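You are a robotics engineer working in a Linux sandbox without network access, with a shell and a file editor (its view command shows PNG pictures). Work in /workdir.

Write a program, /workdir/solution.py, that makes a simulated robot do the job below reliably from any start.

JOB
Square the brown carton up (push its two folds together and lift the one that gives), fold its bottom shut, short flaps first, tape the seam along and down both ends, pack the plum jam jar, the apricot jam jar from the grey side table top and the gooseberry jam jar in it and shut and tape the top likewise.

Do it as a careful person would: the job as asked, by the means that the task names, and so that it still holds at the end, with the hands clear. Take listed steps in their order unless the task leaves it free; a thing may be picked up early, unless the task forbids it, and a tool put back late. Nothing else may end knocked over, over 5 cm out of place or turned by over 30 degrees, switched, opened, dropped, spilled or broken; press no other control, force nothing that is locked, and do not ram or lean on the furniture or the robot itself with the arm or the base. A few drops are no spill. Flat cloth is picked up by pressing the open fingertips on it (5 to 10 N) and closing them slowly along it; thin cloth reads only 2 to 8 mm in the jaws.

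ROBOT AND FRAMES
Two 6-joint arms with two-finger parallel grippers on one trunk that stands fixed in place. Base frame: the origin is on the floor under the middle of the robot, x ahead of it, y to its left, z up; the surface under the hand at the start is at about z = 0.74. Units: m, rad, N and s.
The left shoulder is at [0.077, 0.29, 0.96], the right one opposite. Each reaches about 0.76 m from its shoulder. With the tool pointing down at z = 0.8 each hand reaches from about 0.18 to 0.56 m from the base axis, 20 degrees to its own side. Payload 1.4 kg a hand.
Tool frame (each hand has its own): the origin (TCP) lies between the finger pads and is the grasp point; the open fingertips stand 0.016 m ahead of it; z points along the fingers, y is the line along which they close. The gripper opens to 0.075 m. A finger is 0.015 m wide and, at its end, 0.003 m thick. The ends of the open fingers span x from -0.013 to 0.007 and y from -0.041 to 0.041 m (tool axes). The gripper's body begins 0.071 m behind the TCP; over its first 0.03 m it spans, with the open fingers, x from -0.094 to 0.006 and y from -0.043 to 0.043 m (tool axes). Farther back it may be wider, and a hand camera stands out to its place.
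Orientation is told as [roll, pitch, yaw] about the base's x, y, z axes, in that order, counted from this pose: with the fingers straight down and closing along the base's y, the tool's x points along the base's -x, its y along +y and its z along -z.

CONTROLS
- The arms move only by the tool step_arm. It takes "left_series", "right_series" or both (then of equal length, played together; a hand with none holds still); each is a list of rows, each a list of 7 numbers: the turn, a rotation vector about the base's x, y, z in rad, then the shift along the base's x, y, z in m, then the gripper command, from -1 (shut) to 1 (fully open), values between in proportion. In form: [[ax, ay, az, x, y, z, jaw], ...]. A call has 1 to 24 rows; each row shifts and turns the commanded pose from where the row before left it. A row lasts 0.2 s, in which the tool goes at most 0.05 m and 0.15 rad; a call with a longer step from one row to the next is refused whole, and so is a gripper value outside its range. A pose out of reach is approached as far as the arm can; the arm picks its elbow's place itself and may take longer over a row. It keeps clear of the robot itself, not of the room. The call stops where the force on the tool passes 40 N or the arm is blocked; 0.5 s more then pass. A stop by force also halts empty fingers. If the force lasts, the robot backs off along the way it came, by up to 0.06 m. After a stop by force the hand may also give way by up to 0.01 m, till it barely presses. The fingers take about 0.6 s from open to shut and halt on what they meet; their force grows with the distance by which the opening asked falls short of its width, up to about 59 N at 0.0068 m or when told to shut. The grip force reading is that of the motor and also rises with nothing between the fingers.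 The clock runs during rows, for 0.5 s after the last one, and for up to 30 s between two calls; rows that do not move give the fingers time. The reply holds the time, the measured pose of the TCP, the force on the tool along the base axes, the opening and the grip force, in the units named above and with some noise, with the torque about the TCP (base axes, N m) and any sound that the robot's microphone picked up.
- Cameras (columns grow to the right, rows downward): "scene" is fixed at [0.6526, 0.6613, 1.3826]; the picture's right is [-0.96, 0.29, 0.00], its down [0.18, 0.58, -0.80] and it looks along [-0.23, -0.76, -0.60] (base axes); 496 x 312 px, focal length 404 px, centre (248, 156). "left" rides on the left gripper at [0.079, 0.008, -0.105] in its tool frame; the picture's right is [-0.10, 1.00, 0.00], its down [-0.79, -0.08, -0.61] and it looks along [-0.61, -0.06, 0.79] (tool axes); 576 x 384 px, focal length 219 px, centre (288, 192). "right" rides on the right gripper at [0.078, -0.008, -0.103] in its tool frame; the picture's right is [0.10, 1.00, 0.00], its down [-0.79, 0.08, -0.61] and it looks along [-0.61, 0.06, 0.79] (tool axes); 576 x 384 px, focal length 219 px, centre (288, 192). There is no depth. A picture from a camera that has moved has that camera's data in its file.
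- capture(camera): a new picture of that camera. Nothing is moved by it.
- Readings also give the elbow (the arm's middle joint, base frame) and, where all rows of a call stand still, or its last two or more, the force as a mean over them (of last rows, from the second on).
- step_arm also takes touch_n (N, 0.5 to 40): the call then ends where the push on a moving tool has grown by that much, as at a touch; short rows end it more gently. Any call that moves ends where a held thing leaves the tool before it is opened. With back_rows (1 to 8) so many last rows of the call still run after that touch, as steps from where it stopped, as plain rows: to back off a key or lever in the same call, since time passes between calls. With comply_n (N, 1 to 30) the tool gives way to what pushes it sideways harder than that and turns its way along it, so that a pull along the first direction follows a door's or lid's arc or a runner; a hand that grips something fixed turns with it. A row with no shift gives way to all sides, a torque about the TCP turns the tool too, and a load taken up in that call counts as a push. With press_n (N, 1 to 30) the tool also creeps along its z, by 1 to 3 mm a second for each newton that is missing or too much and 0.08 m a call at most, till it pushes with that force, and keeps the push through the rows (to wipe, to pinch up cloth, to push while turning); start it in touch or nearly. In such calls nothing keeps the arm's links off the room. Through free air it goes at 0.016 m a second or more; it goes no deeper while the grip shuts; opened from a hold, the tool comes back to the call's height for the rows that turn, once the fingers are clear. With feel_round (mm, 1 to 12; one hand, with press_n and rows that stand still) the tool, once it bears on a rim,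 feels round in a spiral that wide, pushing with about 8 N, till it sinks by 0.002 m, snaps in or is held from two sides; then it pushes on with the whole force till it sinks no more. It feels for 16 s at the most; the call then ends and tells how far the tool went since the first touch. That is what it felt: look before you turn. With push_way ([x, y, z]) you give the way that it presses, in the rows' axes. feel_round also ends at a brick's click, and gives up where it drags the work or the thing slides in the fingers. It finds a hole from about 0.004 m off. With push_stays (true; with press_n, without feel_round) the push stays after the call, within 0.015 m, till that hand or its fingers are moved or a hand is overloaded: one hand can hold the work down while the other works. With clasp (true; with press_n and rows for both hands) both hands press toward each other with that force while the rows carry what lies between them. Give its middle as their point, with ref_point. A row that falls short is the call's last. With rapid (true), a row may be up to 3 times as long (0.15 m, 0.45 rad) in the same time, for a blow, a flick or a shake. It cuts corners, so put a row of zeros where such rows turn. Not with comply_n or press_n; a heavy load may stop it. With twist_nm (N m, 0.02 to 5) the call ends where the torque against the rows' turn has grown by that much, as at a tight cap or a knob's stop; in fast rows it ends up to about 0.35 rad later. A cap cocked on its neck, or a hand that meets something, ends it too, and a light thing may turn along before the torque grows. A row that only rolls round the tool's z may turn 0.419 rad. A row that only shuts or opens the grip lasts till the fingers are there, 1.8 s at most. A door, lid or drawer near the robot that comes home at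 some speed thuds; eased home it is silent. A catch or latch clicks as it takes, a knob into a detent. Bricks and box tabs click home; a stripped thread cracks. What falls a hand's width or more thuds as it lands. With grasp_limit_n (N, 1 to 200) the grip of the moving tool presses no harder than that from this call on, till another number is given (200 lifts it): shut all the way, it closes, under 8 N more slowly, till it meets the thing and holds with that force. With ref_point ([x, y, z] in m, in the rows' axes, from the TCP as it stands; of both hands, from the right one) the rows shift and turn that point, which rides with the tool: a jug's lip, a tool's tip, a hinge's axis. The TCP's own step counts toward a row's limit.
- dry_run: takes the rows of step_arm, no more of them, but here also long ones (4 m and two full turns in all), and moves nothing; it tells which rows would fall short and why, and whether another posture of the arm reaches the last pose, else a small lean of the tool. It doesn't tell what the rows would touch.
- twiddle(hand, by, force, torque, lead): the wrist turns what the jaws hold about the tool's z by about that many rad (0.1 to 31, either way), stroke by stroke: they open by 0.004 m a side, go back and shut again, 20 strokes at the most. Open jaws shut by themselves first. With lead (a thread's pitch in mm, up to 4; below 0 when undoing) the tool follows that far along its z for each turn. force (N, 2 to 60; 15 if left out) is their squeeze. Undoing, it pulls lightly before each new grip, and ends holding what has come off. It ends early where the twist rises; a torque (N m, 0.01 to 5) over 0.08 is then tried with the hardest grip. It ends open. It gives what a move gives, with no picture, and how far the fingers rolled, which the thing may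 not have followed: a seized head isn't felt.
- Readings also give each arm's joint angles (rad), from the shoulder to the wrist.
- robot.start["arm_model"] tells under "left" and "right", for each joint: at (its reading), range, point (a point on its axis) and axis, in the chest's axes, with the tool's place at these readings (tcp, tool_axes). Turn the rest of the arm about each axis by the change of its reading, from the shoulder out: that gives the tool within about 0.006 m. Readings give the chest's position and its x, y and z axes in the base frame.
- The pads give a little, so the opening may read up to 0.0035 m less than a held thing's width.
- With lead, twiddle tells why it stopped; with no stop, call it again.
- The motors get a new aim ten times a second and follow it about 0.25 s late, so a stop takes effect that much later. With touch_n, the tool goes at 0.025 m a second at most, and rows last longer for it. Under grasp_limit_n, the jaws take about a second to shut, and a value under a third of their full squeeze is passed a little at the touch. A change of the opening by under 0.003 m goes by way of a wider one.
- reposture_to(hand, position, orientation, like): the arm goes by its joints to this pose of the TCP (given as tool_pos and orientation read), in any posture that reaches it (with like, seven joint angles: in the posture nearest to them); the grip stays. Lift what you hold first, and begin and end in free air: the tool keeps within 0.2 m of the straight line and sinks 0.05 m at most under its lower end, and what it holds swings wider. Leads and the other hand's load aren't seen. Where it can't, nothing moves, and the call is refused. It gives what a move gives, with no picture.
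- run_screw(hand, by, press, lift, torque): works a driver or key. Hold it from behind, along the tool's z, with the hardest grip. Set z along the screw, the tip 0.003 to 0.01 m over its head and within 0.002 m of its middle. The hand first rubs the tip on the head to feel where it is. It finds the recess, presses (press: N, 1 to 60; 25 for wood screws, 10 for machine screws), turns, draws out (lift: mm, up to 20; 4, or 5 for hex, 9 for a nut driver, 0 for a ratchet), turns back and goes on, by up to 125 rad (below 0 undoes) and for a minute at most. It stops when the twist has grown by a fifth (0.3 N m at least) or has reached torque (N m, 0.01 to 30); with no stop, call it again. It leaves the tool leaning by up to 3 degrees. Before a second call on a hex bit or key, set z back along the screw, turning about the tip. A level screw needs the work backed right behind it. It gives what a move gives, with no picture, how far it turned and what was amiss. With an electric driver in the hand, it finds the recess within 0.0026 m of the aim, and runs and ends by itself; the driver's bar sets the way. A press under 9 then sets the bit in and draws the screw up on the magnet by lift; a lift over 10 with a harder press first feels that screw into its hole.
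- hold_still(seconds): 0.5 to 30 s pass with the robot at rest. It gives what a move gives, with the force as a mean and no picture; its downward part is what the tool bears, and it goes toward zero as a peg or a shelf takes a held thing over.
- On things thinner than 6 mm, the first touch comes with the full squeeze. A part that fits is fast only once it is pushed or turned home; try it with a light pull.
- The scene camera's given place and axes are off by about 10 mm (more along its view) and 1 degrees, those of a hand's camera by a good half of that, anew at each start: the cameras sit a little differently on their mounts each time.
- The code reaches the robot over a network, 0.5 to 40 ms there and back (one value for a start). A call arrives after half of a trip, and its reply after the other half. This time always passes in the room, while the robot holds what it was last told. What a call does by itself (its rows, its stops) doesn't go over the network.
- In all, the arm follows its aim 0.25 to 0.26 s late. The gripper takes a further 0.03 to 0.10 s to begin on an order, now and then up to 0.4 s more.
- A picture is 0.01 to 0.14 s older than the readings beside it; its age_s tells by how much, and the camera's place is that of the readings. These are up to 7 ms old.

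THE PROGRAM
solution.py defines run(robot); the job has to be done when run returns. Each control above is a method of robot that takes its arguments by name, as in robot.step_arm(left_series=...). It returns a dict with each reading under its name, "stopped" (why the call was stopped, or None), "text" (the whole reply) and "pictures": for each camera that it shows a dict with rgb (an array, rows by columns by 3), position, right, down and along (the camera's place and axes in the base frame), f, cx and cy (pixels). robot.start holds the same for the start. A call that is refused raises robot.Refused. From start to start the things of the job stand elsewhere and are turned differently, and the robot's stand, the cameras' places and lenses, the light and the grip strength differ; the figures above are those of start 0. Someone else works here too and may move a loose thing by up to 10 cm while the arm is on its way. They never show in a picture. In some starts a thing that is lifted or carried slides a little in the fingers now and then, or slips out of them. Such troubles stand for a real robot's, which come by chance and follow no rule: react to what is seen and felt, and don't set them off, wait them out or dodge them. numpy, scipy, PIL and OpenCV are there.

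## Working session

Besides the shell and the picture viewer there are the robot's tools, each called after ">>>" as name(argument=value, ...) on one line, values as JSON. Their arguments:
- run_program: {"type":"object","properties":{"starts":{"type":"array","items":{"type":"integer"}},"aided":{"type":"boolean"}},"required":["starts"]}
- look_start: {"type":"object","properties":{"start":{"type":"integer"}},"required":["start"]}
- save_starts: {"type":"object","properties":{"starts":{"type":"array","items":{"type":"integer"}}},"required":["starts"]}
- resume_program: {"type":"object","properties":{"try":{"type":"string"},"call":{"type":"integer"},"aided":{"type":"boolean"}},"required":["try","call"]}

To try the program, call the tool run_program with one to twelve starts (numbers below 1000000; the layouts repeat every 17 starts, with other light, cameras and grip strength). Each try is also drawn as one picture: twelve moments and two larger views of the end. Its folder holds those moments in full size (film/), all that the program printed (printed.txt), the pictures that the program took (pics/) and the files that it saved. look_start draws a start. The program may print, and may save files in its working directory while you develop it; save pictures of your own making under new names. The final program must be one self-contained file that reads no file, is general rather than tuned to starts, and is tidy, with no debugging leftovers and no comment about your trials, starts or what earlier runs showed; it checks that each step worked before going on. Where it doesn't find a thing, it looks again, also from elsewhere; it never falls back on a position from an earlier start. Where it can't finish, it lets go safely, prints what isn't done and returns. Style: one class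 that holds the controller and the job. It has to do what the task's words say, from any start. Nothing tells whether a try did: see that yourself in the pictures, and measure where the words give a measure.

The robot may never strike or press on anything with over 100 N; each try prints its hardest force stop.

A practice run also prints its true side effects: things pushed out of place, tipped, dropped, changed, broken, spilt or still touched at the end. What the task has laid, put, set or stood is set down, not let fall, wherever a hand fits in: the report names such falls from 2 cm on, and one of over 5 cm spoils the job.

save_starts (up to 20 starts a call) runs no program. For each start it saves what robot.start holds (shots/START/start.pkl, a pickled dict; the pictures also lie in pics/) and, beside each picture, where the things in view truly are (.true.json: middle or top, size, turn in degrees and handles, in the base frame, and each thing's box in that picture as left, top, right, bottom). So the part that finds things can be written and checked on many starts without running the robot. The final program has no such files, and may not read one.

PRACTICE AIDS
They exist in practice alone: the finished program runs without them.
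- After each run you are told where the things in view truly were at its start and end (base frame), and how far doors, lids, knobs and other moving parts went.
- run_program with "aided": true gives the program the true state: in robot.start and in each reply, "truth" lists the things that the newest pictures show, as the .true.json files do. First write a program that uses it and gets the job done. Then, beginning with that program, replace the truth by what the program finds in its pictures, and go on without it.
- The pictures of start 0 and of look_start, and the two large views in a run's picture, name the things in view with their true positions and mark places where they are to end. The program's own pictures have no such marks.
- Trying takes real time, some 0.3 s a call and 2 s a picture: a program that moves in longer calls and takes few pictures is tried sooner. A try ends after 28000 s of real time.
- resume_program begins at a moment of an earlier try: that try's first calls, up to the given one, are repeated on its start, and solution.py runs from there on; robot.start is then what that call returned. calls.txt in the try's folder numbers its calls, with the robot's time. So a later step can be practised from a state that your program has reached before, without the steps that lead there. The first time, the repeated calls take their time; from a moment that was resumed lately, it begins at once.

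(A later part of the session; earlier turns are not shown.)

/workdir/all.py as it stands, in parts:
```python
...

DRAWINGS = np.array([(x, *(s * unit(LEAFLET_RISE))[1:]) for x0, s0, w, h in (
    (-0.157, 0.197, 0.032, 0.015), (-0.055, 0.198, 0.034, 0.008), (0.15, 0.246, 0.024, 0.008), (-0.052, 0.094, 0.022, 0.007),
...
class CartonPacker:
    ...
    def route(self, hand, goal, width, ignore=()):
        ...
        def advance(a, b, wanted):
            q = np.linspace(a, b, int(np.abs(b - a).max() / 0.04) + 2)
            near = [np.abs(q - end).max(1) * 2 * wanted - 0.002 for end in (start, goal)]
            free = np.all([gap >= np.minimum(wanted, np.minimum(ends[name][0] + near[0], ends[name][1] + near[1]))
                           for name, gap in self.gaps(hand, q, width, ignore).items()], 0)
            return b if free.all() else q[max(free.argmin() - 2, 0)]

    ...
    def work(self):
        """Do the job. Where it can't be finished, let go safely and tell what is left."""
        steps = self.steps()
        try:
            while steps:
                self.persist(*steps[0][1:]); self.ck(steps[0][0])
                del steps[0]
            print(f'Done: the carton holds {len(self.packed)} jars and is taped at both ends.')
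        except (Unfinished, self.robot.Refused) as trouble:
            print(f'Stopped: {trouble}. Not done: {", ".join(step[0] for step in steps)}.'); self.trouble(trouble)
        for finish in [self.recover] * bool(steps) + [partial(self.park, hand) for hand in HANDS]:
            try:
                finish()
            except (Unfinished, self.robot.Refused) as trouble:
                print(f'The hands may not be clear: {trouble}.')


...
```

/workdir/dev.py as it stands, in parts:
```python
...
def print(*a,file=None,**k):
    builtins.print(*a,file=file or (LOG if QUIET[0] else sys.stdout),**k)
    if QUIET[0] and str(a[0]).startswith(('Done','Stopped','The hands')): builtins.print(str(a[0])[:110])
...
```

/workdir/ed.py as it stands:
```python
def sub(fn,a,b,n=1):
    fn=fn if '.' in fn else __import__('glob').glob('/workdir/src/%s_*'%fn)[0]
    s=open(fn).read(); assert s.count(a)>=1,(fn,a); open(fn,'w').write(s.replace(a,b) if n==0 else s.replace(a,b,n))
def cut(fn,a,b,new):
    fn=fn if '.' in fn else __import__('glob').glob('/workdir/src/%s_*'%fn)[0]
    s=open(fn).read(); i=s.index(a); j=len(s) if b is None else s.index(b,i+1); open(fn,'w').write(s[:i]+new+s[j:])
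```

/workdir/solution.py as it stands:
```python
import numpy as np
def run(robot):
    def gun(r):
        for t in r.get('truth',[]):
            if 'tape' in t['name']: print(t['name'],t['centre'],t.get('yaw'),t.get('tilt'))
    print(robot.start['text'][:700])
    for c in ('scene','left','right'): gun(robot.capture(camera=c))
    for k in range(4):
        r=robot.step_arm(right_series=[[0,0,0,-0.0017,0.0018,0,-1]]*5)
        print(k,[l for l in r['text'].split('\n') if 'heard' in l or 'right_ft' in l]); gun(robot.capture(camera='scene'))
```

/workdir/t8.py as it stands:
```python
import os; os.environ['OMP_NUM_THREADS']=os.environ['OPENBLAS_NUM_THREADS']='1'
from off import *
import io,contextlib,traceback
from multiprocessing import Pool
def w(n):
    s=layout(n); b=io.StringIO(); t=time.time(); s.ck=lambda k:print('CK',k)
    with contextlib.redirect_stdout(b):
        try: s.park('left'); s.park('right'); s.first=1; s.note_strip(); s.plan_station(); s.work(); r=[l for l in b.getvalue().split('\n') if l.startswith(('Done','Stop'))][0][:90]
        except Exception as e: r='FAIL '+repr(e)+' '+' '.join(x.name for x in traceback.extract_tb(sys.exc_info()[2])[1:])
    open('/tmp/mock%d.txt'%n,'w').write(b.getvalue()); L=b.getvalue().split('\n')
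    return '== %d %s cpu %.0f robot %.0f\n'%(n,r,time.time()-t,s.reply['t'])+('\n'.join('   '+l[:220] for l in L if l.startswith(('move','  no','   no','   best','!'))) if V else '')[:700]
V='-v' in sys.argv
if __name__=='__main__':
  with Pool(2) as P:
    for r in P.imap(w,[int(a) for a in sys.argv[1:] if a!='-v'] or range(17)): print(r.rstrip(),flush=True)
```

```bash
cd /workdir && python - <<'EOF'
from ed import *
sub('c','''            free = np.all([gap >= np.minimum(wanted, np.minimum(ends[name][0] + near[0], ends[name][1] + near[1]))
''','''            free = np.all([gap >= np.minimum(wanted * BERTH.get(name, 1), np.minimum(ends[name][0] + near[0], ends[name][1] + near[1]))
''')
sub('b','''DRAWINGS = np.array(''','''# It is light and easily brushed away, so a moving arm gives it a wider berth than other things.
BERTH = {'leaflet': 1.7, 'unseen': 1.4}

DRAWINGS = np.array(''')
EOF
cat header.txt; cat build.py; cat src/d_carton.py
```

```text
"""Squares a flat carton, shuts and tapes its bottom, packs three jam jars into it, and shuts and tapes its top.

The arms are soft and read their place badly, so they are first calibrated on the flat carton. From then on they are
moved by joint postures, with the give of the joints reckoned in, and pushes are made by aiming beyond what is touched.
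Each step is planned from the newest pictures, checked when it is done, and done again if it has failed.
"""
"""Concatenate src/*.py without the debugging statements."""
import ast,glob,sys,re
text=''.join(open(f).read() for f in sorted(glob.glob('/workdir/src/*.py')))
def debug(n):
    s=ast.get_source_segment(text,n)
    if isinstance(n,ast.Expr):
        return bool(re.match(r"print\((?!f')|self\.(show|ck|spy|state|trouble|probe)\(|Taper\(",s))
    return isinstance(n,ast.Assign) and s.startswith('self.sure')
lines=text.split('\n')
nodes=[n for n in ast.walk(ast.parse(text)) if isinstance(n,ast.stmt) and isinstance(n,(ast.Expr,ast.Assign)) and debug(n)]
for n in sorted(nodes,key=lambda n:(n.lineno,n.col_offset),reverse=True):
    assert n.lineno==n.end_lineno
    l=lines[n.lineno-1]; a,b=l[:n.col_offset],l[n.end_col_offset:]
    if a.strip(): l=re.sub(r';\s*$','',a)+b
    else: l=a+re.sub(r'^;\s*','',b)
    lines[n.lineno-1]=l if l.strip() else None
out=open('/workdir/header.txt').read()+'\n'.join(l for l in lines if l is not None)
ast.parse(out)
for i,l in enumerate(out.split('\n')):
    if ';' in re.sub(r'""".*|#.*','',l) and not re.search(r'[a-z]; [a-z]',l) or re.search(r'\bLOG\b|\bf\(|self\.sure|Taper',l): print('?',i+1,l)
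open(sys.argv[1] if len(sys.argv)>1 else '/workdir/solution.py','w').write(out)
print(len(out.split('\n')),'lines; longest',max(map(len,out.split('\n'))))

    # ------------------------------------------------------------ squaring and turning the carton

    def at(self, *local):
        return self.origin + self.axes @ vec(*local)

    def feel(self, hand, p, R, point):
        """Press lightly on what lies at a pose. Returns how much higher it is than thought."""
        self.go(**{hand: [(p + 0.005 * UP, R)]}, step=0.008)
        self.go(**{hand: [(p - 0.001 * UP, R)]}, step=0.002, pushes={hand: -3 * UP}, rest=1)
        high = -self.lag(hand, point)[2] - 0.001
        self.go(**{hand: [(p + (high + 0.005) * UP, R)]}, step=0.003, pushes={hand: np.zeros(3)}); print('feel',hand,'%.1f'%(high*1000))
        return np.clip(high, -0.006, 0.008)

    def plan_hook(self, angles, other):
        """Poses at which the lower right finger comes to the free fold and has it at each angle, and that fingertip."""
        u, v = self.axes[:, 0], self.axes[:, 1]
        radii = np.interp(angles, np.radians([20, 60]), [0.135, 0.122])
        arc = np.stack([-LONG / 2 - radii * np.cos(angles) - CARD * np.sin(angles), 0 * angles,
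                        CARD + radii * np.sin(angles) - CARD * np.cos(angles)], 1)
        arc = np.vstack([arc[0] + (-0.02, 0, 0.035), arc[0] + (-0.02, 0, -0.003), arc])
        azimuth, tilt, roll, across = grid(bearing(u) + np.arange(-0.6, 0.61, 0.1), np.arange(0.3, 1.0, 0.05),
                                           (-np.pi / 2, np.pi / 2), (-0.02, -0.01, 0, 0.01))
        R = leaning(azimuth, tilt, roll)
        tip = TIP - np.sign(R[:, 2, 1, None]) * Y * 0.0315
        offset = across[:, None] * v - 0.01 * np.abs(R[:, :, 0] @ u)[:, None] * u - spin(R, tip)
        hook = self.origin + arc @ self.axes.T + offset[:, None]
        cost = 0.8 * np.abs(azimuth - bearing(u)) + 2 * np.abs(tilt - 0.4) + 10 * np.abs(across + 0.02)
        i = self.choose('the free fold', 'right', hook, R[:, None], cost, width=0.06, tips=False, ignore=['carton'],
                        enough=0.015, other=other)
        print('hook',azimuth[i]-bearing(u),tilt[i],across[i])
        return hook[i], R[i], tip[i]

    def plan_pin(self):
        """The pose at which the shut left fingertips touch the edge of the upper short flap."""
        v = self.axes[:, 1]
        azimuth, tilt, roll = grid(bearing(v) + np.arange(-0.3, 0.31, 0.05), np.arange(0.55, 1.0, 0.05), (-np.pi / 2, np.pi / 2))
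        R = leaning(azimuth, tilt, roll)
        edge = self.at(-0.02, -0.114, 0.008) - (np.abs(v @ R[:, :, :2]) @ (0.01, 0.003))[:, None] * v - R @ TIP
        i = self.choose('the lower flap', 'left', edge[:, None] + np.array([0.03 * UP + 0.012 * v, -0.009 * v, 0.012 * v]), R[:, None],
                        2 * np.abs(azimuth - bearing(v)) + 2 * tilt, tips=False, ignore=['carton', 'arm'], enough=0.003)
        print('pin',azimuth[i]-bearing(v),tilt[i])
        return edge[i], R[i]

    def pin_lower_layer(self, edge, R):
        """Set the left fingertips on the narrow strip of the lower flap that the upper one leaves bare."""
        v = self.axes[:, 1]
        if self.opening > FLAT:
            self.travel('left', edge - 0.015 * v + 0.02 * UP, R, jaw=-1.0)
            self.go(left=[(edge - 0.008 * v + 0.002 * UP, R), (edge + 0.004 * v + 0.002 * UP, R), (edge + 0.004 * v - 0.004 * UP, R)], step=0.004)
            return
        self.travel('left', edge + 0.014 * v + 0.03 * UP, R, jaw=-1.0)
        self.confirm_carton('left')
        edge = edge + self.feel('left', edge + 0.014 * v + 0.0052 * UP, R, TIP) * UP
        for _ in range(3):
            self.go(left=[(edge - 0.01 * v + 0.011 * UP, R), (edge - 0.01 * v, R)], step=0.005)
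            self.settle('left', within=0.0007, tries=3); self.show('left')
            self.go(left=[(edge + 0.004 * v, R)], step=0.002)
            self.settle('left', tries=2); self.show('left')
            self.go(left=[(edge + 0.0055 * v - 0.004 * UP, R)], step=0.0015); self.show('left')
            self.stay(4, pushes={'left': -7 * UP + 0.7 * v}); self.show('left'); self.spy('left')
            sunk = 0.004 + self.lag('left')[2]; print('sunk',sunk)
            if 0 < sunk < 0.0048:
                return
            self.stay(2, pushes={'left': np.zeros(3)})
            self.shift('left', 0.012 * UP - 0.003 * v, step=0.004)
            edge = edge + 0.004 * v
        raise Slipped('the lower flap could not be held')

    def push_fold(self):
        """Hold the lower layer, lift the free fold and push it toward the other one, so far that it springs back to square."""
        u, v, pin = self.axes[:, 0], self.axes[:, 1], self.plan_pin()
        shares = vec(0, 0, 0.025, 0.05, 0.08, 0.11, 0.15, 0.22, 0.33, 0.44, 0.55, 0.66, 0.78, 0.89, 1)
        angles = self.opening + (np.radians(135) - self.opening) * shares
        hook, R, tip = self.plan_hook(angles, self.posture('left', *pin))
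        self.travel('right', hook[0], R, jaw=0.6)
        self.confirm_carton('right')
        if self.opening == FLAT:
            hook = hook + self.feel('right', hook[1], R, tip) * UP
        self.go(right=[(hook[1] + 0.003 * UP, R)], step=0.005)
        self.settle('right', tries=2)
        self.pin_lower_layer(*pin)
        self.stay(4, pushes={'left': -14 * UP + v})
        self.go(right=[(hook[2], R)], step=0.003)
        slid = 0.0
        for p, angle in zip(hook[2:], angles):
            force = np.interp(angle, np.radians([20, 35, 60, 90]), [5.0, 4.0, 2.5, 1.5])
            self.go(right=[(p + slid * u, R)], step=0.004 + 0.003 * angle, rest=int(angle < 0.4),
                    pushes={'right': force * (u - (angle > 1.5) * UP), 'left': -14 * UP + v - 0.3 * force * u}); self.show('right',pt=tip); self.show('left')
            if angle < 0.4:
                slid -= self.lag('right', tip) @ u; print('slid %.1f'%(slid*1000))
            if slid > 0.025:
                break
        else:
            self.robot.hold_still(seconds=20)
            self.go(right=[(p + slid * u, R) for p in hook[-2:1 + np.searchsorted(angles, 1.4):-1]], step=0.015, pushes={'right': np.zeros(3)})
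            self.opening = np.pi / 2
        self.shift('right', -0.04 * u + 0.02 * UP, pushes={'right': np.zeros(3)})
        self.stay(2, pushes={'left': np.zeros(3)})
        self.shift('left', -0.03 * v + 0.02 * UP, step=0.008)

    def square_up(self):
        if self.opening == FLAT:
            self.place_flat(); self.ck('placed')
        if self.opening < np.radians(82):
            self.push_fold()
            self.refind_carton(); self.ck('opened')
        if self.opening < np.radians(82):
            raise Unfinished('the carton sprang back')
        self.square = True

    def middle(self):
        return self.at(-SHORT / 2 * np.cos(self.opening), 0, CARD + SHORT / 2 * np.sin(self.opening))

    def panel(self, name):
        """Middle of a flap's crease (or of a wall), and the directions along, outward and to its inner face."""
        origin, axes = carton_panels(self.opening, self.flaps)[name][:2]
        return self.at(*origin), self.axes @ axes

    def corners(self):
        return self.origin + np.vstack(carton_pieces(self.opening, self.flaps)) @ self.axes.T

    def flap_grips(self, hand, name):
        """Poses at which the fingers can pinch a flap by its edge, and their costs."""
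        crease, axes = self.panel(name)
        along, out, inner = axes.T
        askew, flip, aside = (a[:, None] for a in grid(np.arange(-0.9, 0.91, 0.1), (-1, 1), (-0.03, 0, 0.03)))
        p, R = crease + 0.055 * out + aside * along, frame(np.tan(askew) * along - out, y=flip * inner)
        shape = hand_balls(hand, 0.056)
        free = (self.carton_distance(p[:, None] + shape[:, :3] @ np.swapaxes(R, 1, 2)) - shape[:, 3]).min(1) > 0.003
        return p[free], R[free], (0.5 * np.abs(askew) + 3 * np.abs(aside))[free, 0]

    def carry_carton(self, end, spot, direction):
        """Take the carton by a flap of one end and stand it with that end up, at a spot, its long side in a direction."""
        middle, corners = self.middle(), self.corners()
        out = self.axes[:, 1] * (1 if end == 'top' else -1)
        rise = np.arccos(np.clip(out[2], -1, 1)) * unit(np.cross(out, UP))
        risen = vec(0, 0.25, 0.5, 0.75, 1, 1, 1)[:, None]
        lift = vec(0, 0.012, 0.025, 0.03, 0.03, 0.02, 0) * (0 if self.packed else 1 if out[2] < 0.7 else 0.5)
        nearest = (direction - bearing(turn(rise) @ self.axes[:, 0]) + np.pi / 2) % np.pi - np.pi / 2
        holds = [(wall, 0.0) for wall in WALLS]
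        if abs(out[2]) < 0.5:
            holds += product([max(WALLS, key=lambda wall: self.panel(wall)[0][2])], (0.15, 0.3, 0.45, 0.6))
        plans = []
        for yaw, moved in product((nearest, nearest - np.sign(nearest) * np.pi), (vec(0, 0, 0, 0.2, 0.6, 1, 1), vec(0, 0.1, 0.4, 0.7, 0.9, 1, 1))):
            M = turn(moved[:, None] * yaw * UP) @ turn(risen * rise)
            swung = (corners - middle) @ np.swapaxes(M, 1, 2)
            centres = middle + moved[:, None] * (vec(*spot[:2], 0) - middle)
            centres[:, 2] = TABLE + lift - swung[..., 2].min(1)
            squeeze = min([0.015] + [distance(centres[1:, None] + swung[1:]).min() for distance in self.obstacles.values()])
            for hand, (wall, ahead) in product(HANDS, holds):
                p, R, cost = self.flap_grips(hand, (wall, end))
                places, turns = centres + spin(M, p[:, None] - middle), M @ R[:, None]
                ends = places[:, [0, -1]] - 0.042 * turns[:, [0, -1]][..., 2]
                backed = eased(hand, ends, turns[:, [0, -1]])
                backed[:, 0], turns[:, 0] = (turn(ahead * unit(rise)) @ a[:, 0] for a in (backed, turns))
                places = np.concatenate([ends[:, :1], places, ends[:, 1:]], 1)
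                turns = np.concatenate([backed[:, :1], turns, backed[:, 1:]], 1)
                score, i = self.best(hand, places, turns, cost + 0.2 * abs(yaw) + 0.4 * (wall in WALLS[1::2])
                                     + 2 * ahead - 30 * squeeze, 0.05, ignore=['carton', 'arm'])
                if i is not None:
                    plans.append((score, hand, list(zip(places[i], turns[i])), M[-1], centres[-1]))
        if not plans:
            raise Unfinished('no flap to carry the carton by is in reach')
        score, hand, path, M, centre = max(plans, key=lambda plan: plan[0]); print('carry',hand,'%.2f'%score)
        self.park(OTHER[hand])
        self.travel(hand, *path[0], jaw=0.5)
        self.confirm_carton(hand)
        self.go(**{hand: path[1:2]}, step=0.01)
        self.stay(6, jaws={hand: -1.0}); self.show(hand)
        if self.width(hand) < 0.0005:
            raise Slipped('the fingers missed the flap')
        self.take_up(hand, 'carton', 0.0, TIP, TIP, [])
        self.go(**{hand: path[2:-2]}, step=0.012, swing=0.06)
        self.go(**{hand: path[-2:-1]}, step=0.005)
        self.release(hand, 0.056)
        self.origin, self.axes = centre + M @ (self.origin - middle), M @ self.axes
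        self.go(**{hand: path[-1:]}, step=0.01)

    def turn_over(self):
        """Lift the carton between two fingertips on its long sides, below and beside its centre of gravity,
        so that it swings most of the way round, and roll it down onto its bottom."""
        top, way = self.seam()
        across, spot = np.cross(way, UP), vec(*top[:2], TABLE)
        stages = np.array([(0.04, 0.046, 0.018, 0), (0.04, 0.046, 0, 0), (0.065, 0.217, 0, 0.5), (0.065, 0.186, 0, 0.5),
                           (0.015, 0.181, 0, 0.75), (-0.04, 0.155, 0, 1), (-0.045, 0.122, 0, 1), (-0.045, 0.122, 0.022, 1)])
        pivots = spot + stages[:, :1] * way + stages[:, 1:2] * UP
        paths, other, toward = {}, None, {'left': -across, 'right': across}
        for hand in HANDS:
            R = leaning(*grid(np.arange(-np.pi, np.pi, 0.15), np.arange(0.5, 1.5, 0.1), np.arange(-np.pi, np.pi, np.pi / 6)))
            shape = hand_balls(hand, 0)
            R = R[(((shape[:, :3] - TIP) @ np.swapaxes(R, 1, 2)) @ toward[hand] + shape[:, 3]).max(1) < -0.004]
            k, rolled = grid(np.arange(len(R)), (0, -0.3, 0.3, -0.6, 0.6))
            R = turn(rolled[:, None, None] * stages[:, 3:] * across) @ R[k, None]
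            off = SHORT / 2 + CARD + 0.008 * np.abs(R[..., 0] @ across) + stages[:, 2]
            p = pivots - off[..., None] * toward[hand] - R @ TIP
            cost = np.abs(R[:, 0, :, 2] @ toward[hand] - 0.75) + 2 * np.abs(np.abs(R[:, 0, :, 0] @ across) - 0.3) + np.abs(rolled)
            i = self.choose('a long wall', hand, p, R, cost, ignore=['carton'] + ['arm'] * (other is None), other=other)
            paths[hand], other = list(zip(p[i], R[i])), self.posture(hand, p[i], R[i]); print('tip',hand,rolled[i],f(R[i,0,:,2]@np.column_stack([way,across,UP]),2),f(R[i,0,:,1]@np.column_stack([way,across,UP]),2))
        for hand in HANDS:
            self.travel(hand, *paths[hand][0], jaw=-1.0)
        self.confirm_carton('right')
        self.go(**{h: paths[h][1:2] for h in HANDS}, step=0.006)
        self.settle(*HANDS, within=0.003, tries=2)
        self.stay(4, pushes={h: 5.2 * toward[h] for h in HANDS}); self.show(*HANDS)
        self.go(**{h: paths[h][2:3] for h in HANDS}, step=0.008, rest=5); self.show(*HANDS); self.spy('left')
        if sum(-self.lag(h) @ toward[h] for h in HANDS) > 0.026:
            raise Slipped('the carton slipped from between the fingertips')
        self.go(**{h: paths[h][3:-1] for h in HANDS}, step=0.006, rest=1); self.show(*HANDS); self.spy('left')
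        self.stay(2, pushes={h: np.zeros(3) for h in HANDS})
        self.go(**{h: paths[h][-1:] for h in HANDS}, step=0.008)
        M = turn(np.pi * across)
        self.origin, self.axes = spot + M @ (self.origin - top), M @ self.axes
```

```bash
cd /workdir && python - <<'EOF'
from ed import *
sub('k','''        except (Unfinished, self.robot.Refused) as trouble:
            print(f'Stopped:''','''        except Exception as trouble:
            print(f'Stopped:''')
EOF
python t8.py 2 6 12 3 && cp -r src bak/src_084 && python build.py && python - <<'EOF'
import ast,builtins,symtable
src=open('/workdir/solution.py').read(); top=symtable.symtable(src,'s','exec'); g={s.get_name() for s in top.get_symbols()}|set(dir(builtins))
def walk(t):
    for s in t.get_symbols():
        if s.is_global() and s.get_name() not in g: print('undefined',s.get_name(),t.get_name())
        if t.get_type()=='function' and s.is_local() and not s.is_referenced() and not s.is_parameter() and s.get_name()!='_' and not any(s.get_name() in [x.get_name() for x in c.get_symbols() if x.is_free()] for c in t.get_children()): print('unused',s.get_name(),t.get_name())
    for c in t.get_children(): walk(c)
walk(top)
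import re
for n in re.findall(r'def (\w+)',src)+re.findall(r'^([A-Z_]+)\b',src,re.M):
    if len(re.findall(r'\b%s\b'%n,src))<2: print('unused name',n)
print([m for m in set(re.findall(r'self\.(\w+)\(',src)) if 'def %s('%m not in src])
EOF
grep -n "print(" solution.py
```

```text
== 2 Done: the carton holds 3 jars and is taped at both ends. cpu 32 robot 914
== 6 Done: the carton holds 3 jars and is taped at both ends. cpu 45 robot 1022
== 12 Done: the carton holds 3 jars and is taped at both ends. cpu 42 robot 1033
== 3 Done: the carton holds 3 jars and is taped at both ends. cpu 36 robot 952
2156 lines; longest 159
unused ends carton_pieces
unused top flat_marks
undefined u top
unused here send
unused facing send
unused Q carton_distance
unused near advance
unused errors calibrate
unused origin calibrate
unused axes calibrate
unused errors misses
unused origin misses
unused axes misses
unused p survey
unused R survey
unused lines spot_edge
unused lines find_counter
unused middle parts
unused A parts
unused end fit_carton
unused k fit_carton
unused name fit_carton
unused hull spot_carton
unused end upper_flaps
unused planned strokes
unused sprung back_out
unused i plan_pressing
unused name onto_level
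unused name __init__
unused name run
[]
2082:                print(f'Trying again: {trouble}.')
2144:            print(f'Done: the carton holds {len(self.packed)} jars and is taped at both ends.')
2146:            print(f'Stopped: {trouble}. Not done: {", ".join(step[0] for step in steps)}.')
2151:                print(f'The hands may not be clear: {trouble}.')
```

```bash
cd /workdir; wc -l solution.py; ls runs | tail -5; python -c "import ast;ast.parse(open('solution.py').read());print('ok')"
```

```text
2155 solution.py
081_start32
081_start34
081_start35
082_start0
083_start22
ok
```

>>> run_program(starts=[36,37,46,48])

```text
start 36: the program ran to its end; ended at 1242 s after 683 calls; force stops 0; side effects: none; picture: runs/084_start36/film.png
truly, at the start (base frame, m): plum jam jar middle [0.383, 0.275, 0.771], turned 109.0 degrees; brown carton inside top [0.395, 0.121, 0.813], turned -103.0 degrees; apricot jam jar middle [0.593, 0.385, 0.771], turned 123.0 degrees; gooseberry jam jar middle [0.34, 0.402, 0.771], turned 23.0 degrees; brown carton back bottom flap middle [0.323, -0.006, 0.751], turned to 0.0 degrees (shut 90.0, open 0.0); brown carton back wall middle [0.404, -0.025, 0.751], turned to 178.0 degrees (shut 90.0, open 0.0); brown carton front bottom flap middle [0.355, 0.13, 0.742], turned to 0.0 degrees (shut 90.0, open 0.0); brown carton left bottom flap middle [0.365, 0.158, 0.748], turned to 0.0 degrees (shut 90.0, open 0.0); brown carton back top flap middle [0.486, -0.044, 0.751], turned to 0.0 degrees (shut 90.0, open 0.0); brown carton left wall middle [0.443, 0.14, 0.748], turned to 2.0 degrees (shut 90.0, open 0.0); brown carton front top flap middle [0.518, 0.092, 0.742], turned to 0.0 degrees (shut 90.0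, open 0.0); brown carton left top flap middle [0.521, 0.122, 0.748], turned to 0.0 degrees (shut 90.0, open 0.0); red tape gun middle [0.439, -0.239, 0.769], turned 8.0 degrees; carton leaflet middle [0.681, 0.099, 0.873], turned -85.0 degrees
truly, at the end (base frame, m): brown carton middle [0.488, -0.037, 0.79], turned -45.0 degrees; brown carton back wall middle [0.39, -0.142, 0.79], turned to 92.7 degrees (shut 90.0, open 0.0); brown carton back top flap middle [0.416, -0.117, 0.838], turned to 90.1 degrees (shut 90.0, open 0.0); brown carton right top flap middle [0.484, -0.138, 0.834], turned to 90.2 degrees (shut 90.0, open 0.0); red tape gun middle [0.56, -0.293, 0.769], turned 66.0 degrees; brown carton right wall middle [0.511, -0.162, 0.79], turned to 87.3 degrees (shut 90.0, open 0.0); brown carton left top flap middle [0.393, -0.041, 0.834], turned to 90.0 degrees (shut 90.0, open 0.0); brown carton front top flap middle [0.462, -0.062, 0.838], turned to 90.3 degrees (shut 90.0, open 0.0)
truly, parts that move: brown carton back bottom flap turns from 90 (shut) to 0 (open) degrees: 0 at the start, -20.9 to 90.5 on the way, 90 at the end; brown carton back wall turns from 90 (shut) to 0 (open) degrees: 178 at the start, 45 to 178 on the way, 92.7 at the end; brown carton front bottom flap turns from 90 (shut) to 0 (open) degrees: 0 at the start, -4.3 to 90.4 on the way, 90 at the end; brown carton left bottom flap turns from 90 (shut) to 0 (open) degrees: 0 at the start, 0 to 151.2 on the way, 89.7 at the end; brown carton back top flap turns from 90 (shut) to 0 (open) degrees: 0 at the start, -1.1 to 90.4 on the way, 90.1 at the end; brown carton left wall turns from 90 (shut) to 0 (open) degrees: 2 at the start, 2 to 135 on the way, 87.3 at the end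; brown carton front top flap turns from 90 (shut) to 0 (open) degrees: 0 at the start, -1.6 to 90.3 on the way, 90.3 at the end; brown carton left top flap turns from 90 (shut) to 0 (open) degrees: 0 at the start, 0 to 94.1 on the way, 90 at the end
Done: the carton holds 3 jars and is taped at both ends.

start 37: the program ran to its end; ended at 1299 s after 721 calls; force stops 0; side effects: none; picture: runs/084_start37/film.png
truly, at the start (base frame, m): brown carton middle [0.428, -0.301, 0.742], turned -135.0 degrees; plum jam jar middle [0.672, -0.165, 0.771], turned -136.0 degrees; brown carton inside top [0.398, -0.271, 0.813], turned -135.0 degrees; apricot jam jar middle [0.735, -0.262, 0.771], turned -2.0 degrees; gooseberry jam jar middle [0.721, -0.091, 0.771], turned 157.0 degrees; brown carton back bottom flap middle [0.27, -0.34, 0.751], turned to 0.0 degrees (shut 90.0, open 0.0); brown carton right bottom flap middle [0.251, -0.364, 0.744], turned to -0.0 degrees (shut 90.0, open 0.0); brown carton front bottom flap middle [0.369, -0.241, 0.742], turned to 0.0 degrees (shut 90.0, open 0.0); brown carton left bottom flap middle [0.393, -0.223, 0.748], turned to 0.0 degrees (shut 90.0, open 0.0); brown carton back wall middle [0.329, -0.399, 0.751], turned to 178.0 degrees (shut 90.0, open 0.0); brown carton left wall middle [0.449, -0.279, 0.748], turned to 2.0 degrees (shut 90.0, open 0.0); brown carton back top flap middle [0.388, -0.459, 0.751], turned to 0.0 degrees (shut 90.0, open 0.0); brown carton front top flap middle [0.487, -0.36, 0.742], turned to 0.0 degrees (shut 90.0, open 0.0); brown carton left top flap middle [0.506, -0.336, 0.748], turned to 0.0 degrees (shut 90.0, open 0.0); red tape gun middle [0.237, -0.617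, 0.769], turned -39.0 degrees; carton leaflet middle [0.597, -0.568, 0.873], turned -135.0 degrees
truly, at the end (base frame, m): brown carton middle [0.396, -0.246, 0.79], turned 124.0 degrees; brown carton front top flap middle [0.425, -0.226, 0.838], turned to 90.2 degrees (shut 90.0, open 0.0); red tape gun middle [0.228, -0.675, 0.769], turned 5.0 degrees; brown carton left top flap middle [0.489, -0.259, 0.834], turned to 90.1 degrees (shut 90.0, open 0.0); brown carton right top flap middle [0.418, -0.147, 0.834], turned to 89.9 degrees (shut 90.0, open 0.0); brown carton back top flap middle [0.482, -0.18, 0.838], turned to 90.2 degrees (shut 90.0, open 0.0); brown carton right wall middle [0.397, -0.119, 0.79], turned to 87.2 degrees (shut 90.0, open 0.0); carton leaflet middle [0.597, -0.568, 0.873], turned -135.0 degrees; brown carton back wall middle [0.511, -0.16, 0.79], turned to 92.8 degrees (shut 90.0, open 0.0)
truly, parts that move: brown carton back bottom flap turns from 90 (shut) to 0 (open) degrees: 0 at the start, -2.1 to 90.3 on the way, 90 at the end; brown carton right bottom flap turns from 90 (shut) to 0 (open) degrees: -0 at the start, -0 to 152.8 on the way, 89.7 at the end; brown carton front bottom flap turns from 90 (shut) to 0 (open) degrees: 0 at the start, -2.1 to 90.4 on the way, 90 at the end; brown carton left bottom flap turns from 90 (shut) to 0 (open) degrees: 0 at the start, 0 to 151.9 on the way, 89.7 at the end; brown carton back wall turns from 90 (shut) to 0 (open) degrees: 178 at the start, 45 to 178 on the way, 92.8 at the end; brown carton left wall turns from 90 (shut) to 0 (open) degrees: 2 at the start, 2 to 135 on the way, 87.2 at the end; brown carton back top flap turns from 90 (shut) to 0 (open) degrees: 0 at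 the start, -2.7 to 90.2 on the way, 90.2 at the end; brown carton front top flap turns from 90 (shut) to 0 (open) degrees: 0 at the start, -1 to 90.3 on the way, 90.2 at the end
Done: the carton holds 3 jars and is taped at both ends.

start 46: the program ran to its end; ended at 1385 s after 749 calls; force stops 0; side effects: none; picture: runs/084_start46/film.png
truly, at the start (base frame, m): plum jam jar middle [0.463, 0.022, 0.771], turned -134.0 degrees; brown carton inside top [0.312, -0.137, 0.813], turned -148.0 degrees; apricot jam jar middle [0.606, -0.069, 0.771], turned 139.0 degrees; gooseberry jam jar middle [0.46, -0.079, 0.771], turned -151.0 degrees; carton leaflet middle [0.529, -0.408, 0.873], turned -134.0 degrees; brown carton left top flap middle [0.402, -0.224, 0.748], turned to 0.0 degrees (shut 90.0, open 0.0); brown carton front top flap middle [0.379, -0.243, 0.742], turned to 0.0 degrees (shut 90.0, open 0.0); brown carton back top flap middle [0.261, -0.318, 0.751], turned to 0.0 degrees (shut 90.0, open 0.0); brown carton left bottom flap middle [0.317, -0.089, 0.748], turned to 0.0 degrees (shut 90.0, open 0.0); brown carton left wall middle [0.36, -0.156, 0.748], turned to 2.0 degrees (shut 90.0, open 0.0); brown carton front bottom flap middle [0.289, -0.102, 0.742], turned to 0.0 degrees (shut 90.0, open 0.0); brown carton back wall middle [0.216, -0.247, 0.751], turned to 178.0 degrees (shut 90.0, open 0.0); brown carton back bottom flap middle [0.171, -0.176, 0.751], turned to 0.0 degrees (shut 90.0, open 0.0); red tape gun middle [0.127, -0.445, 0.769], turned -39.0 degrees
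truly, at the end (base frame, m): brown carton middle [0.469, -0.032, 0.79], turned -47.0 degrees; dish cloth middle [0.522, 0.494, 0.915], its own corners [[0.483, 0.5, 0.901], [0.484, 0.426, 0.903], [0.625, 0.45, 0.901], [0.492, 0.62, 0.901]], 39% lying open; red tape gun middle [0.121, -0.515, 0.769], turned -14.0 degrees; carton leaflet middle [0.529, -0.408, 0.873], turned -134.0 degrees; brown carton back wall middle [0.369, -0.134, 0.79], turned to 92.7 degrees (shut 90.0, open 0.0); light switch rocker middle [0.519, -0.589, 1.193], turned to 7.0 degrees (shut -7.0, open 7.0); brown carton back top flap middle [0.395, -0.11, 0.838], turned to 90.1 degrees (shut 90.0, open 0.0); brown carton right top flap middle [0.463, -0.132, 0.833], turned to 91.3 degrees (shut 90.0, open 0.0); brown carton right wall middle [0.489, -0.157, 0.79], turned to 87.3 degrees (shut 90.0, open 0.0); brown carton left top flap middle [0.375, -0.034, 0.834], turned to 90.0 degrees (shut 90.0, open 0.0); brown carton front top flap middle [0.443, -0.056, 0.838], turned to 90.3 degrees (shut 90.0, open 0.0)
truly, parts that move: brown carton left top flap turns from 90 (shut) to 0 (open) degrees: 0 at the start, -1.4 to 105.3 on the way, 90 at the end; brown carton front top flap turns from 90 (shut) to 0 (open) degrees: 0 at the start, -1.7 to 90.4 on the way, 90.3 at the end; brown carton back top flap turns from 90 (shut) to 0 (open) degrees: 0 at the start, -1.5 to 90.4 on the way, 90.1 at the end; brown carton left bottom flap turns from 90 (shut) to 0 (open) degrees: 0 at the start, 0 to 155.9 on the way, 89.7 at the end; brown carton left wall turns from 90 (shut) to 0 (open) degrees: 2 at the start, 2 to 134.9 on the way, 87.3 at the end; brown carton front bottom flap turns from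 90 (shut) to 0 (open) degrees: 0 at the start, -0.1 to 90.4 on the way, 90 at the end; brown carton back wall turns from 90 (shut) to 0 (open) degrees: 178 at the start, 45.1 to 178 on the way, 92.7 at the end; brown carton back bottom flap turns from 90 (shut) to 0 (open) degrees: 0 at the start, -1.4 to 90.4 on the way, 90 at the end
Done: the carton holds 3 jars and is taped at both ends.

start 48: the program ran to its end; ended at 1288 s after 719 calls; force stops 0; side effects: none; picture: runs/084_start48/film.png
truly, at the start (base frame, m): brown carton middle [0.428, -0.23, 0.742], turned -135.0 degrees; plum jam jar middle [0.648, 0.025, 0.771], turned -31.0 degrees; brown carton inside top [0.398, -0.2, 0.813], turned -135.0 degrees; apricot jam jar middle [0.463, -0.077, 0.771], turned 134.0 degrees; gooseberry jam jar middle [0.737, -0.074, 0.771], turned -44.0 degrees; brown carton back bottom flap middle [0.27, -0.269, 0.751], turned to 0.0 degrees (shut 90.0, open 0.0); brown carton front bottom flap middle [0.369, -0.171, 0.742], turned to 0.0 degrees (shut 90.0, open 0.0); brown carton right bottom flap middle [0.251, -0.294, 0.744], turned to -0.0 degrees (shut 90.0, open 0.0); brown carton left bottom flap middle [0.393, -0.152, 0.748], turned to 0.0 degrees (shut 90.0, open 0.0); brown carton back wall middle [0.329, -0.329, 0.751], turned to 178.0 degrees (shut 90.0, open 0.0); brown carton left wall middle [0.449, -0.209, 0.748], turned to 2.0 degrees (shut 90.0, open 0.0); brown carton back top flap middle [0.388, -0.388, 0.751], turned to 0.0 degrees (shut 90.0, open 0.0); brown carton front top flap middle [0.487, -0.289, 0.742], turned to 0.0 degrees (shut 90.0, open 0.0); brown carton left top flap middle [0.506, -0.265, 0.748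], turned to 0.0 degrees (shut 90.0, open 0.0); red tape gun middle [0.237, -0.546, 0.769], turned -39.0 degrees
truly, at the end (base frame, m): brown carton middle [0.395, -0.178, 0.79], turned 130.0 degrees; red tape gun middle [0.226, -0.587, 0.769], turned 4.0 degrees; brown carton front top flap middle [0.422, -0.154, 0.838], turned to 90.3 degrees (shut 90.0, open 0.0); carton leaflet middle [0.597, -0.498, 0.873], turned -135.0 degrees; brown carton right top flap middle [0.406, -0.077, 0.834], turned to 89.9 degrees (shut 90.0, open 0.0); brown carton back top flap middle [0.473, -0.103, 0.838], turned to 90.3 degrees (shut 90.0, open 0.0); brown carton right wall middle [0.382, -0.051, 0.79], turned to 87.3 degrees (shut 90.0, open 0.0); brown carton back wall middle [0.5, -0.08, 0.79], turned to 92.7 degrees (shut 90.0, open 0.0)
truly, parts that move: brown carton back bottom flap turns from 90 (shut) to 0 (open) degrees: 0 at the start, -3 to 90.4 on the way, 90 at the end; brown carton front bottom flap turns from 90 (shut) to 0 (open) degrees: 0 at the start, -4.1 to 90.4 on the way, 90 at the end; brown carton right bottom flap turns from 90 (shut) to 0 (open) degrees: -0 at the start, -0 to 154.7 on the way, 89.7 at the end; brown carton left bottom flap turns from 90 (shut) to 0 (open) degrees: 0 at the start, 0 to 157 on the way, 89.7 at the end; brown carton back wall turns from 90 (shut) to 0 (open) degrees: 178 at the start, 46.3 to 178 on the way, 92.7 at the end; brown carton left wall turns from 90 (shut) to 0 (open) degrees: 2 at the start, 2 to 133.7 on the way, 87.3 at the end; brown carton back top flap turns from 90 (shut) to 0 (open) degrees: 0 at the start, -2.2 to 90.3 on the way, 90.3 at the end; brown carton front top flap turns from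 90 (shut) to 0 (open) degrees: 0 at the start, -1.4 to 90.4 on the way, 90.3 at the end
Done: the carton holds 3 jars and is taped at both ends.
```

View /workdir/runs/084_start36/film.png

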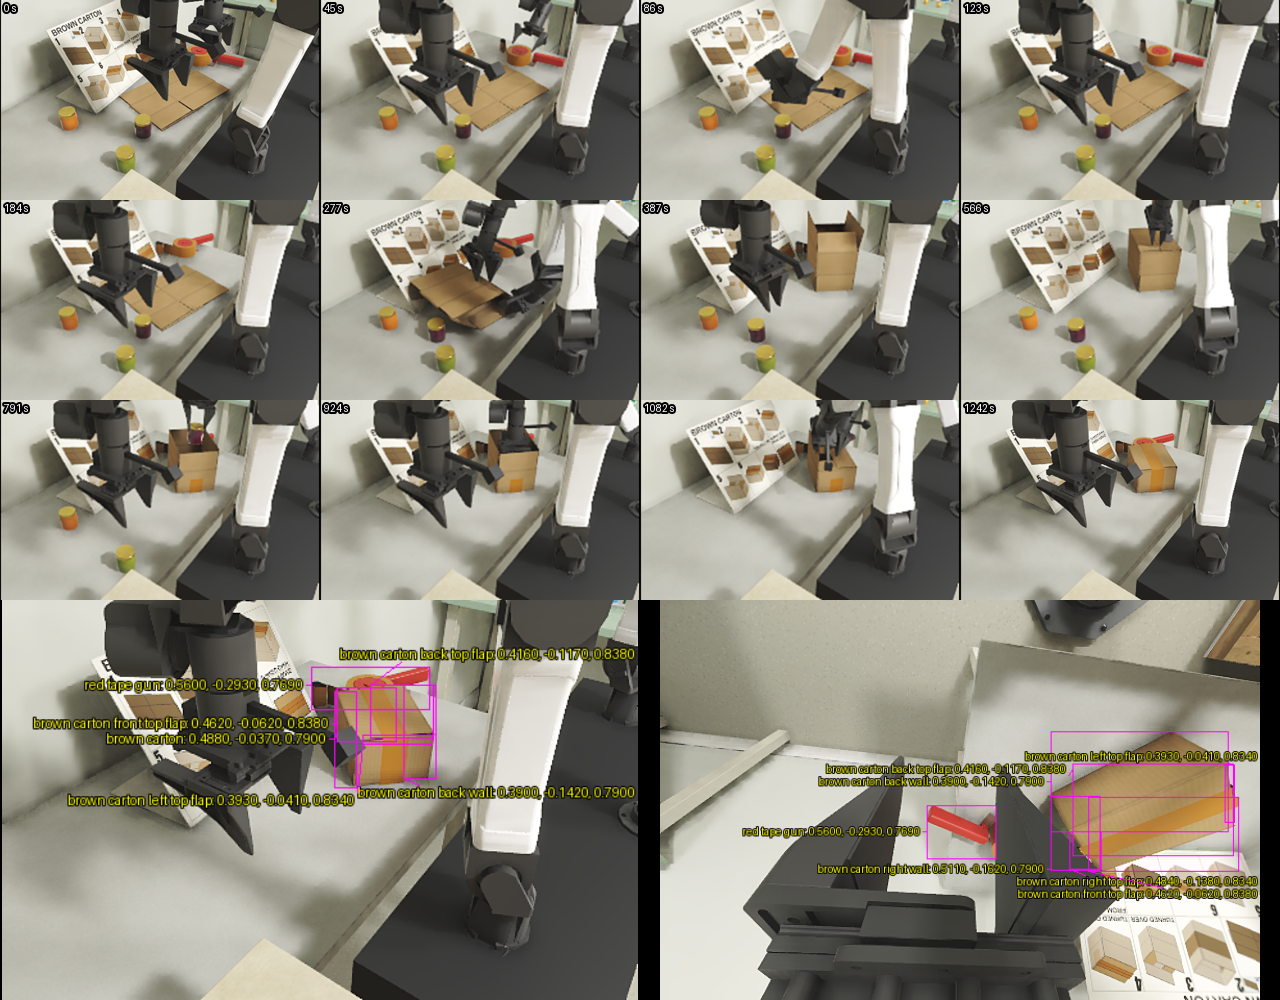

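```bash
cd /workdir; for s in 36 37 46 48; do echo == $s; cat runs/084_start$s/printed.txt; ls runs/084_start$s; ls runs/084_start$s/film; ls runs/084_start$s/pics | wc -l; done
```

```text
== 36
Done: the carton holds 3 jars and is taped at both ends.
calls.txt
film
film.png
pics
printed.txt
solution.py
00_0s.png
01_45s.png
02_86s.png
03_123s.png
04_184s.png
05_277s.png
06_387s.png
07_566s.png
08_791s.png
09_924s.png
10_1082s.png
11_1242s.png
170
== 37
Done: the carton holds 3 jars and is taped at both ends.
calls.txt
film
film.png
pics
printed.txt
solution.py
00_0s.png
01_42s.png
02_83s.png
03_136s.png
04_201s.png
05_283s.png
06_450s.png
07_624s.png
08_823s.png
09_963s.png
10_1134s.png
11_1299s.png
184
== 46
Done: the carton holds 3 jars and is taped at both ends.
calls.txt
film
film.png
pics
printed.txt
solution.py
00_0s.png
01_35s.png
02_74s.png
03_149s.png
04_214s.png
05_300s.png
06_445s.png
07_650s.png
08_847s.png
09_1044s.png
10_1221s.png
11_1385s.png
202
== 48
Done: the carton holds 3 jars and is taped at both ends.
calls.txt
film
film.png
pics
printed.txt
solution.py
00_0s.png
01_40s.png
02_85s.png
03_134s.png
04_192s.png
05_274s.png
06_457s.png
07_638s.png
08_830s.png
09_975s.png
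10_1138s.png
11_1288s.png
192
```

```bash
cd /workdir; tail -40 runs/084_start36/calls.txt | cut -c1-200; ls runs/084_start36/pics | tail -20; grep -n "def " solution.py | sed -n 1,200p | awk -F'def ' '{print $2}' | cut -d'(' -f1 | tr '\n' ' '
```

```text
644 1145.1 s step_arm
645 1146.8 s step_arm
646 1149.4 s step_arm
647 1153.3 s step_arm
648 1154.6 s step_arm
649 1156.2 s step_arm
650 1158.7 s step_arm
651 1160.4 s step_arm
652 1164.2 s step_arm
653 1166.3 s step_arm
654 1167.5 s step_arm
655 1172.9 s step_arm
656 1178.2 s step_arm
657 1179.9 s step_arm
658 1181.2 s step_arm
659 1184.6 s step_arm
660 1187.5 s step_arm
661 1190.0 s step_arm
662 1192.2 s step_arm
663 1195.3 s step_arm
664 1196.8 s step_arm
665 1199.1 s step_arm
666 1200.6 s step_arm
667 1204.2 s step_arm
668 1208.9 s step_arm
669 1216.0 s step_arm
670 1218.7 s step_arm
671 1221.0 s step_arm
672 1221.9 s step_arm
673 1223.4 s step_arm
674 1224.6 s step_arm
675 1227.7 s step_arm
676 1228.4 s step_arm
677 1228.4 s capture
678 1231.2 s step_arm
679 1231.9 s step_arm
680 1231.9 s capture
681 1235.5 s step_arm
682 1240.9 s step_arm
683 1241.8 s step_arm
614_left.json
614_left.png
620_right.json
620_right.png
641_left.json
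641_left.png
671_right.json
671_right.png
675_right.json
675_right.png
678_right.json
678_right.png
685_right.json
685_right.png
691_right.json
691_right.png
730_left.json
730_left.png
733_right.json
733_right.png
vec unit turn rotvec heading bearing spin frame leaning grid disc climb jaw_for shoulder chain solve_arm joint_margin eased joint_torque weight_torque true_pose readings_for hand_balls box_distance post_distance trunk_distance carton_panels carton_pieces flat_marks top gun_in_hand gun_distance counter_distance leaflet_distance coloured evidence votes contrast outline covered agreement project rays onto_level sample in_sight edge_normals steepest_drop softened fingertip_pixels __init__ read_pose joints pose aimed posture width working_point load_torque lag missing_push exerted command play send go shift stay settle take_up let_go release put_back withdraw balls carton_distance robot_distance gaps room route advance grow shorten travel best choose park raw_view placed look viewpoints flat_edges calibrate unpack misses residuals survey look_at drag spot_flat spot_leaflet match spot_edge find_counter spot_gun placed parts spot_sag score spot_jar score unmasked fit_carton pieces score spot_carton seek refind_carton refind_gun refind_jar confirm confirm_carton confirm_gun find_things at feel plan_hook plan_pin pin_lower_layer push_fold square_up middle panel corners flap_grips carry_carton turn_over seam upper_flaps flap_axes plan_stroke straddle flap_pushes strokes reached back_out fold_short overfold fold_long plan_pressing note_gun gun_grips ready_gun take_gun grip gun_pose roller plan_steadying tape_seam pose draw check_tape note_jar note_packed jar_grips plan_take take_jar plan_move move_jar free_spots plan_packing in_reach fetch_jar pack_jar note_leaflet note_edge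 flat_outline note_strip inside_strip plan_station off_station plan_flat clear_jars room move place_flat nearer recover persist stand_at_station shut_and_tape refind_for_packing steps work run 
```

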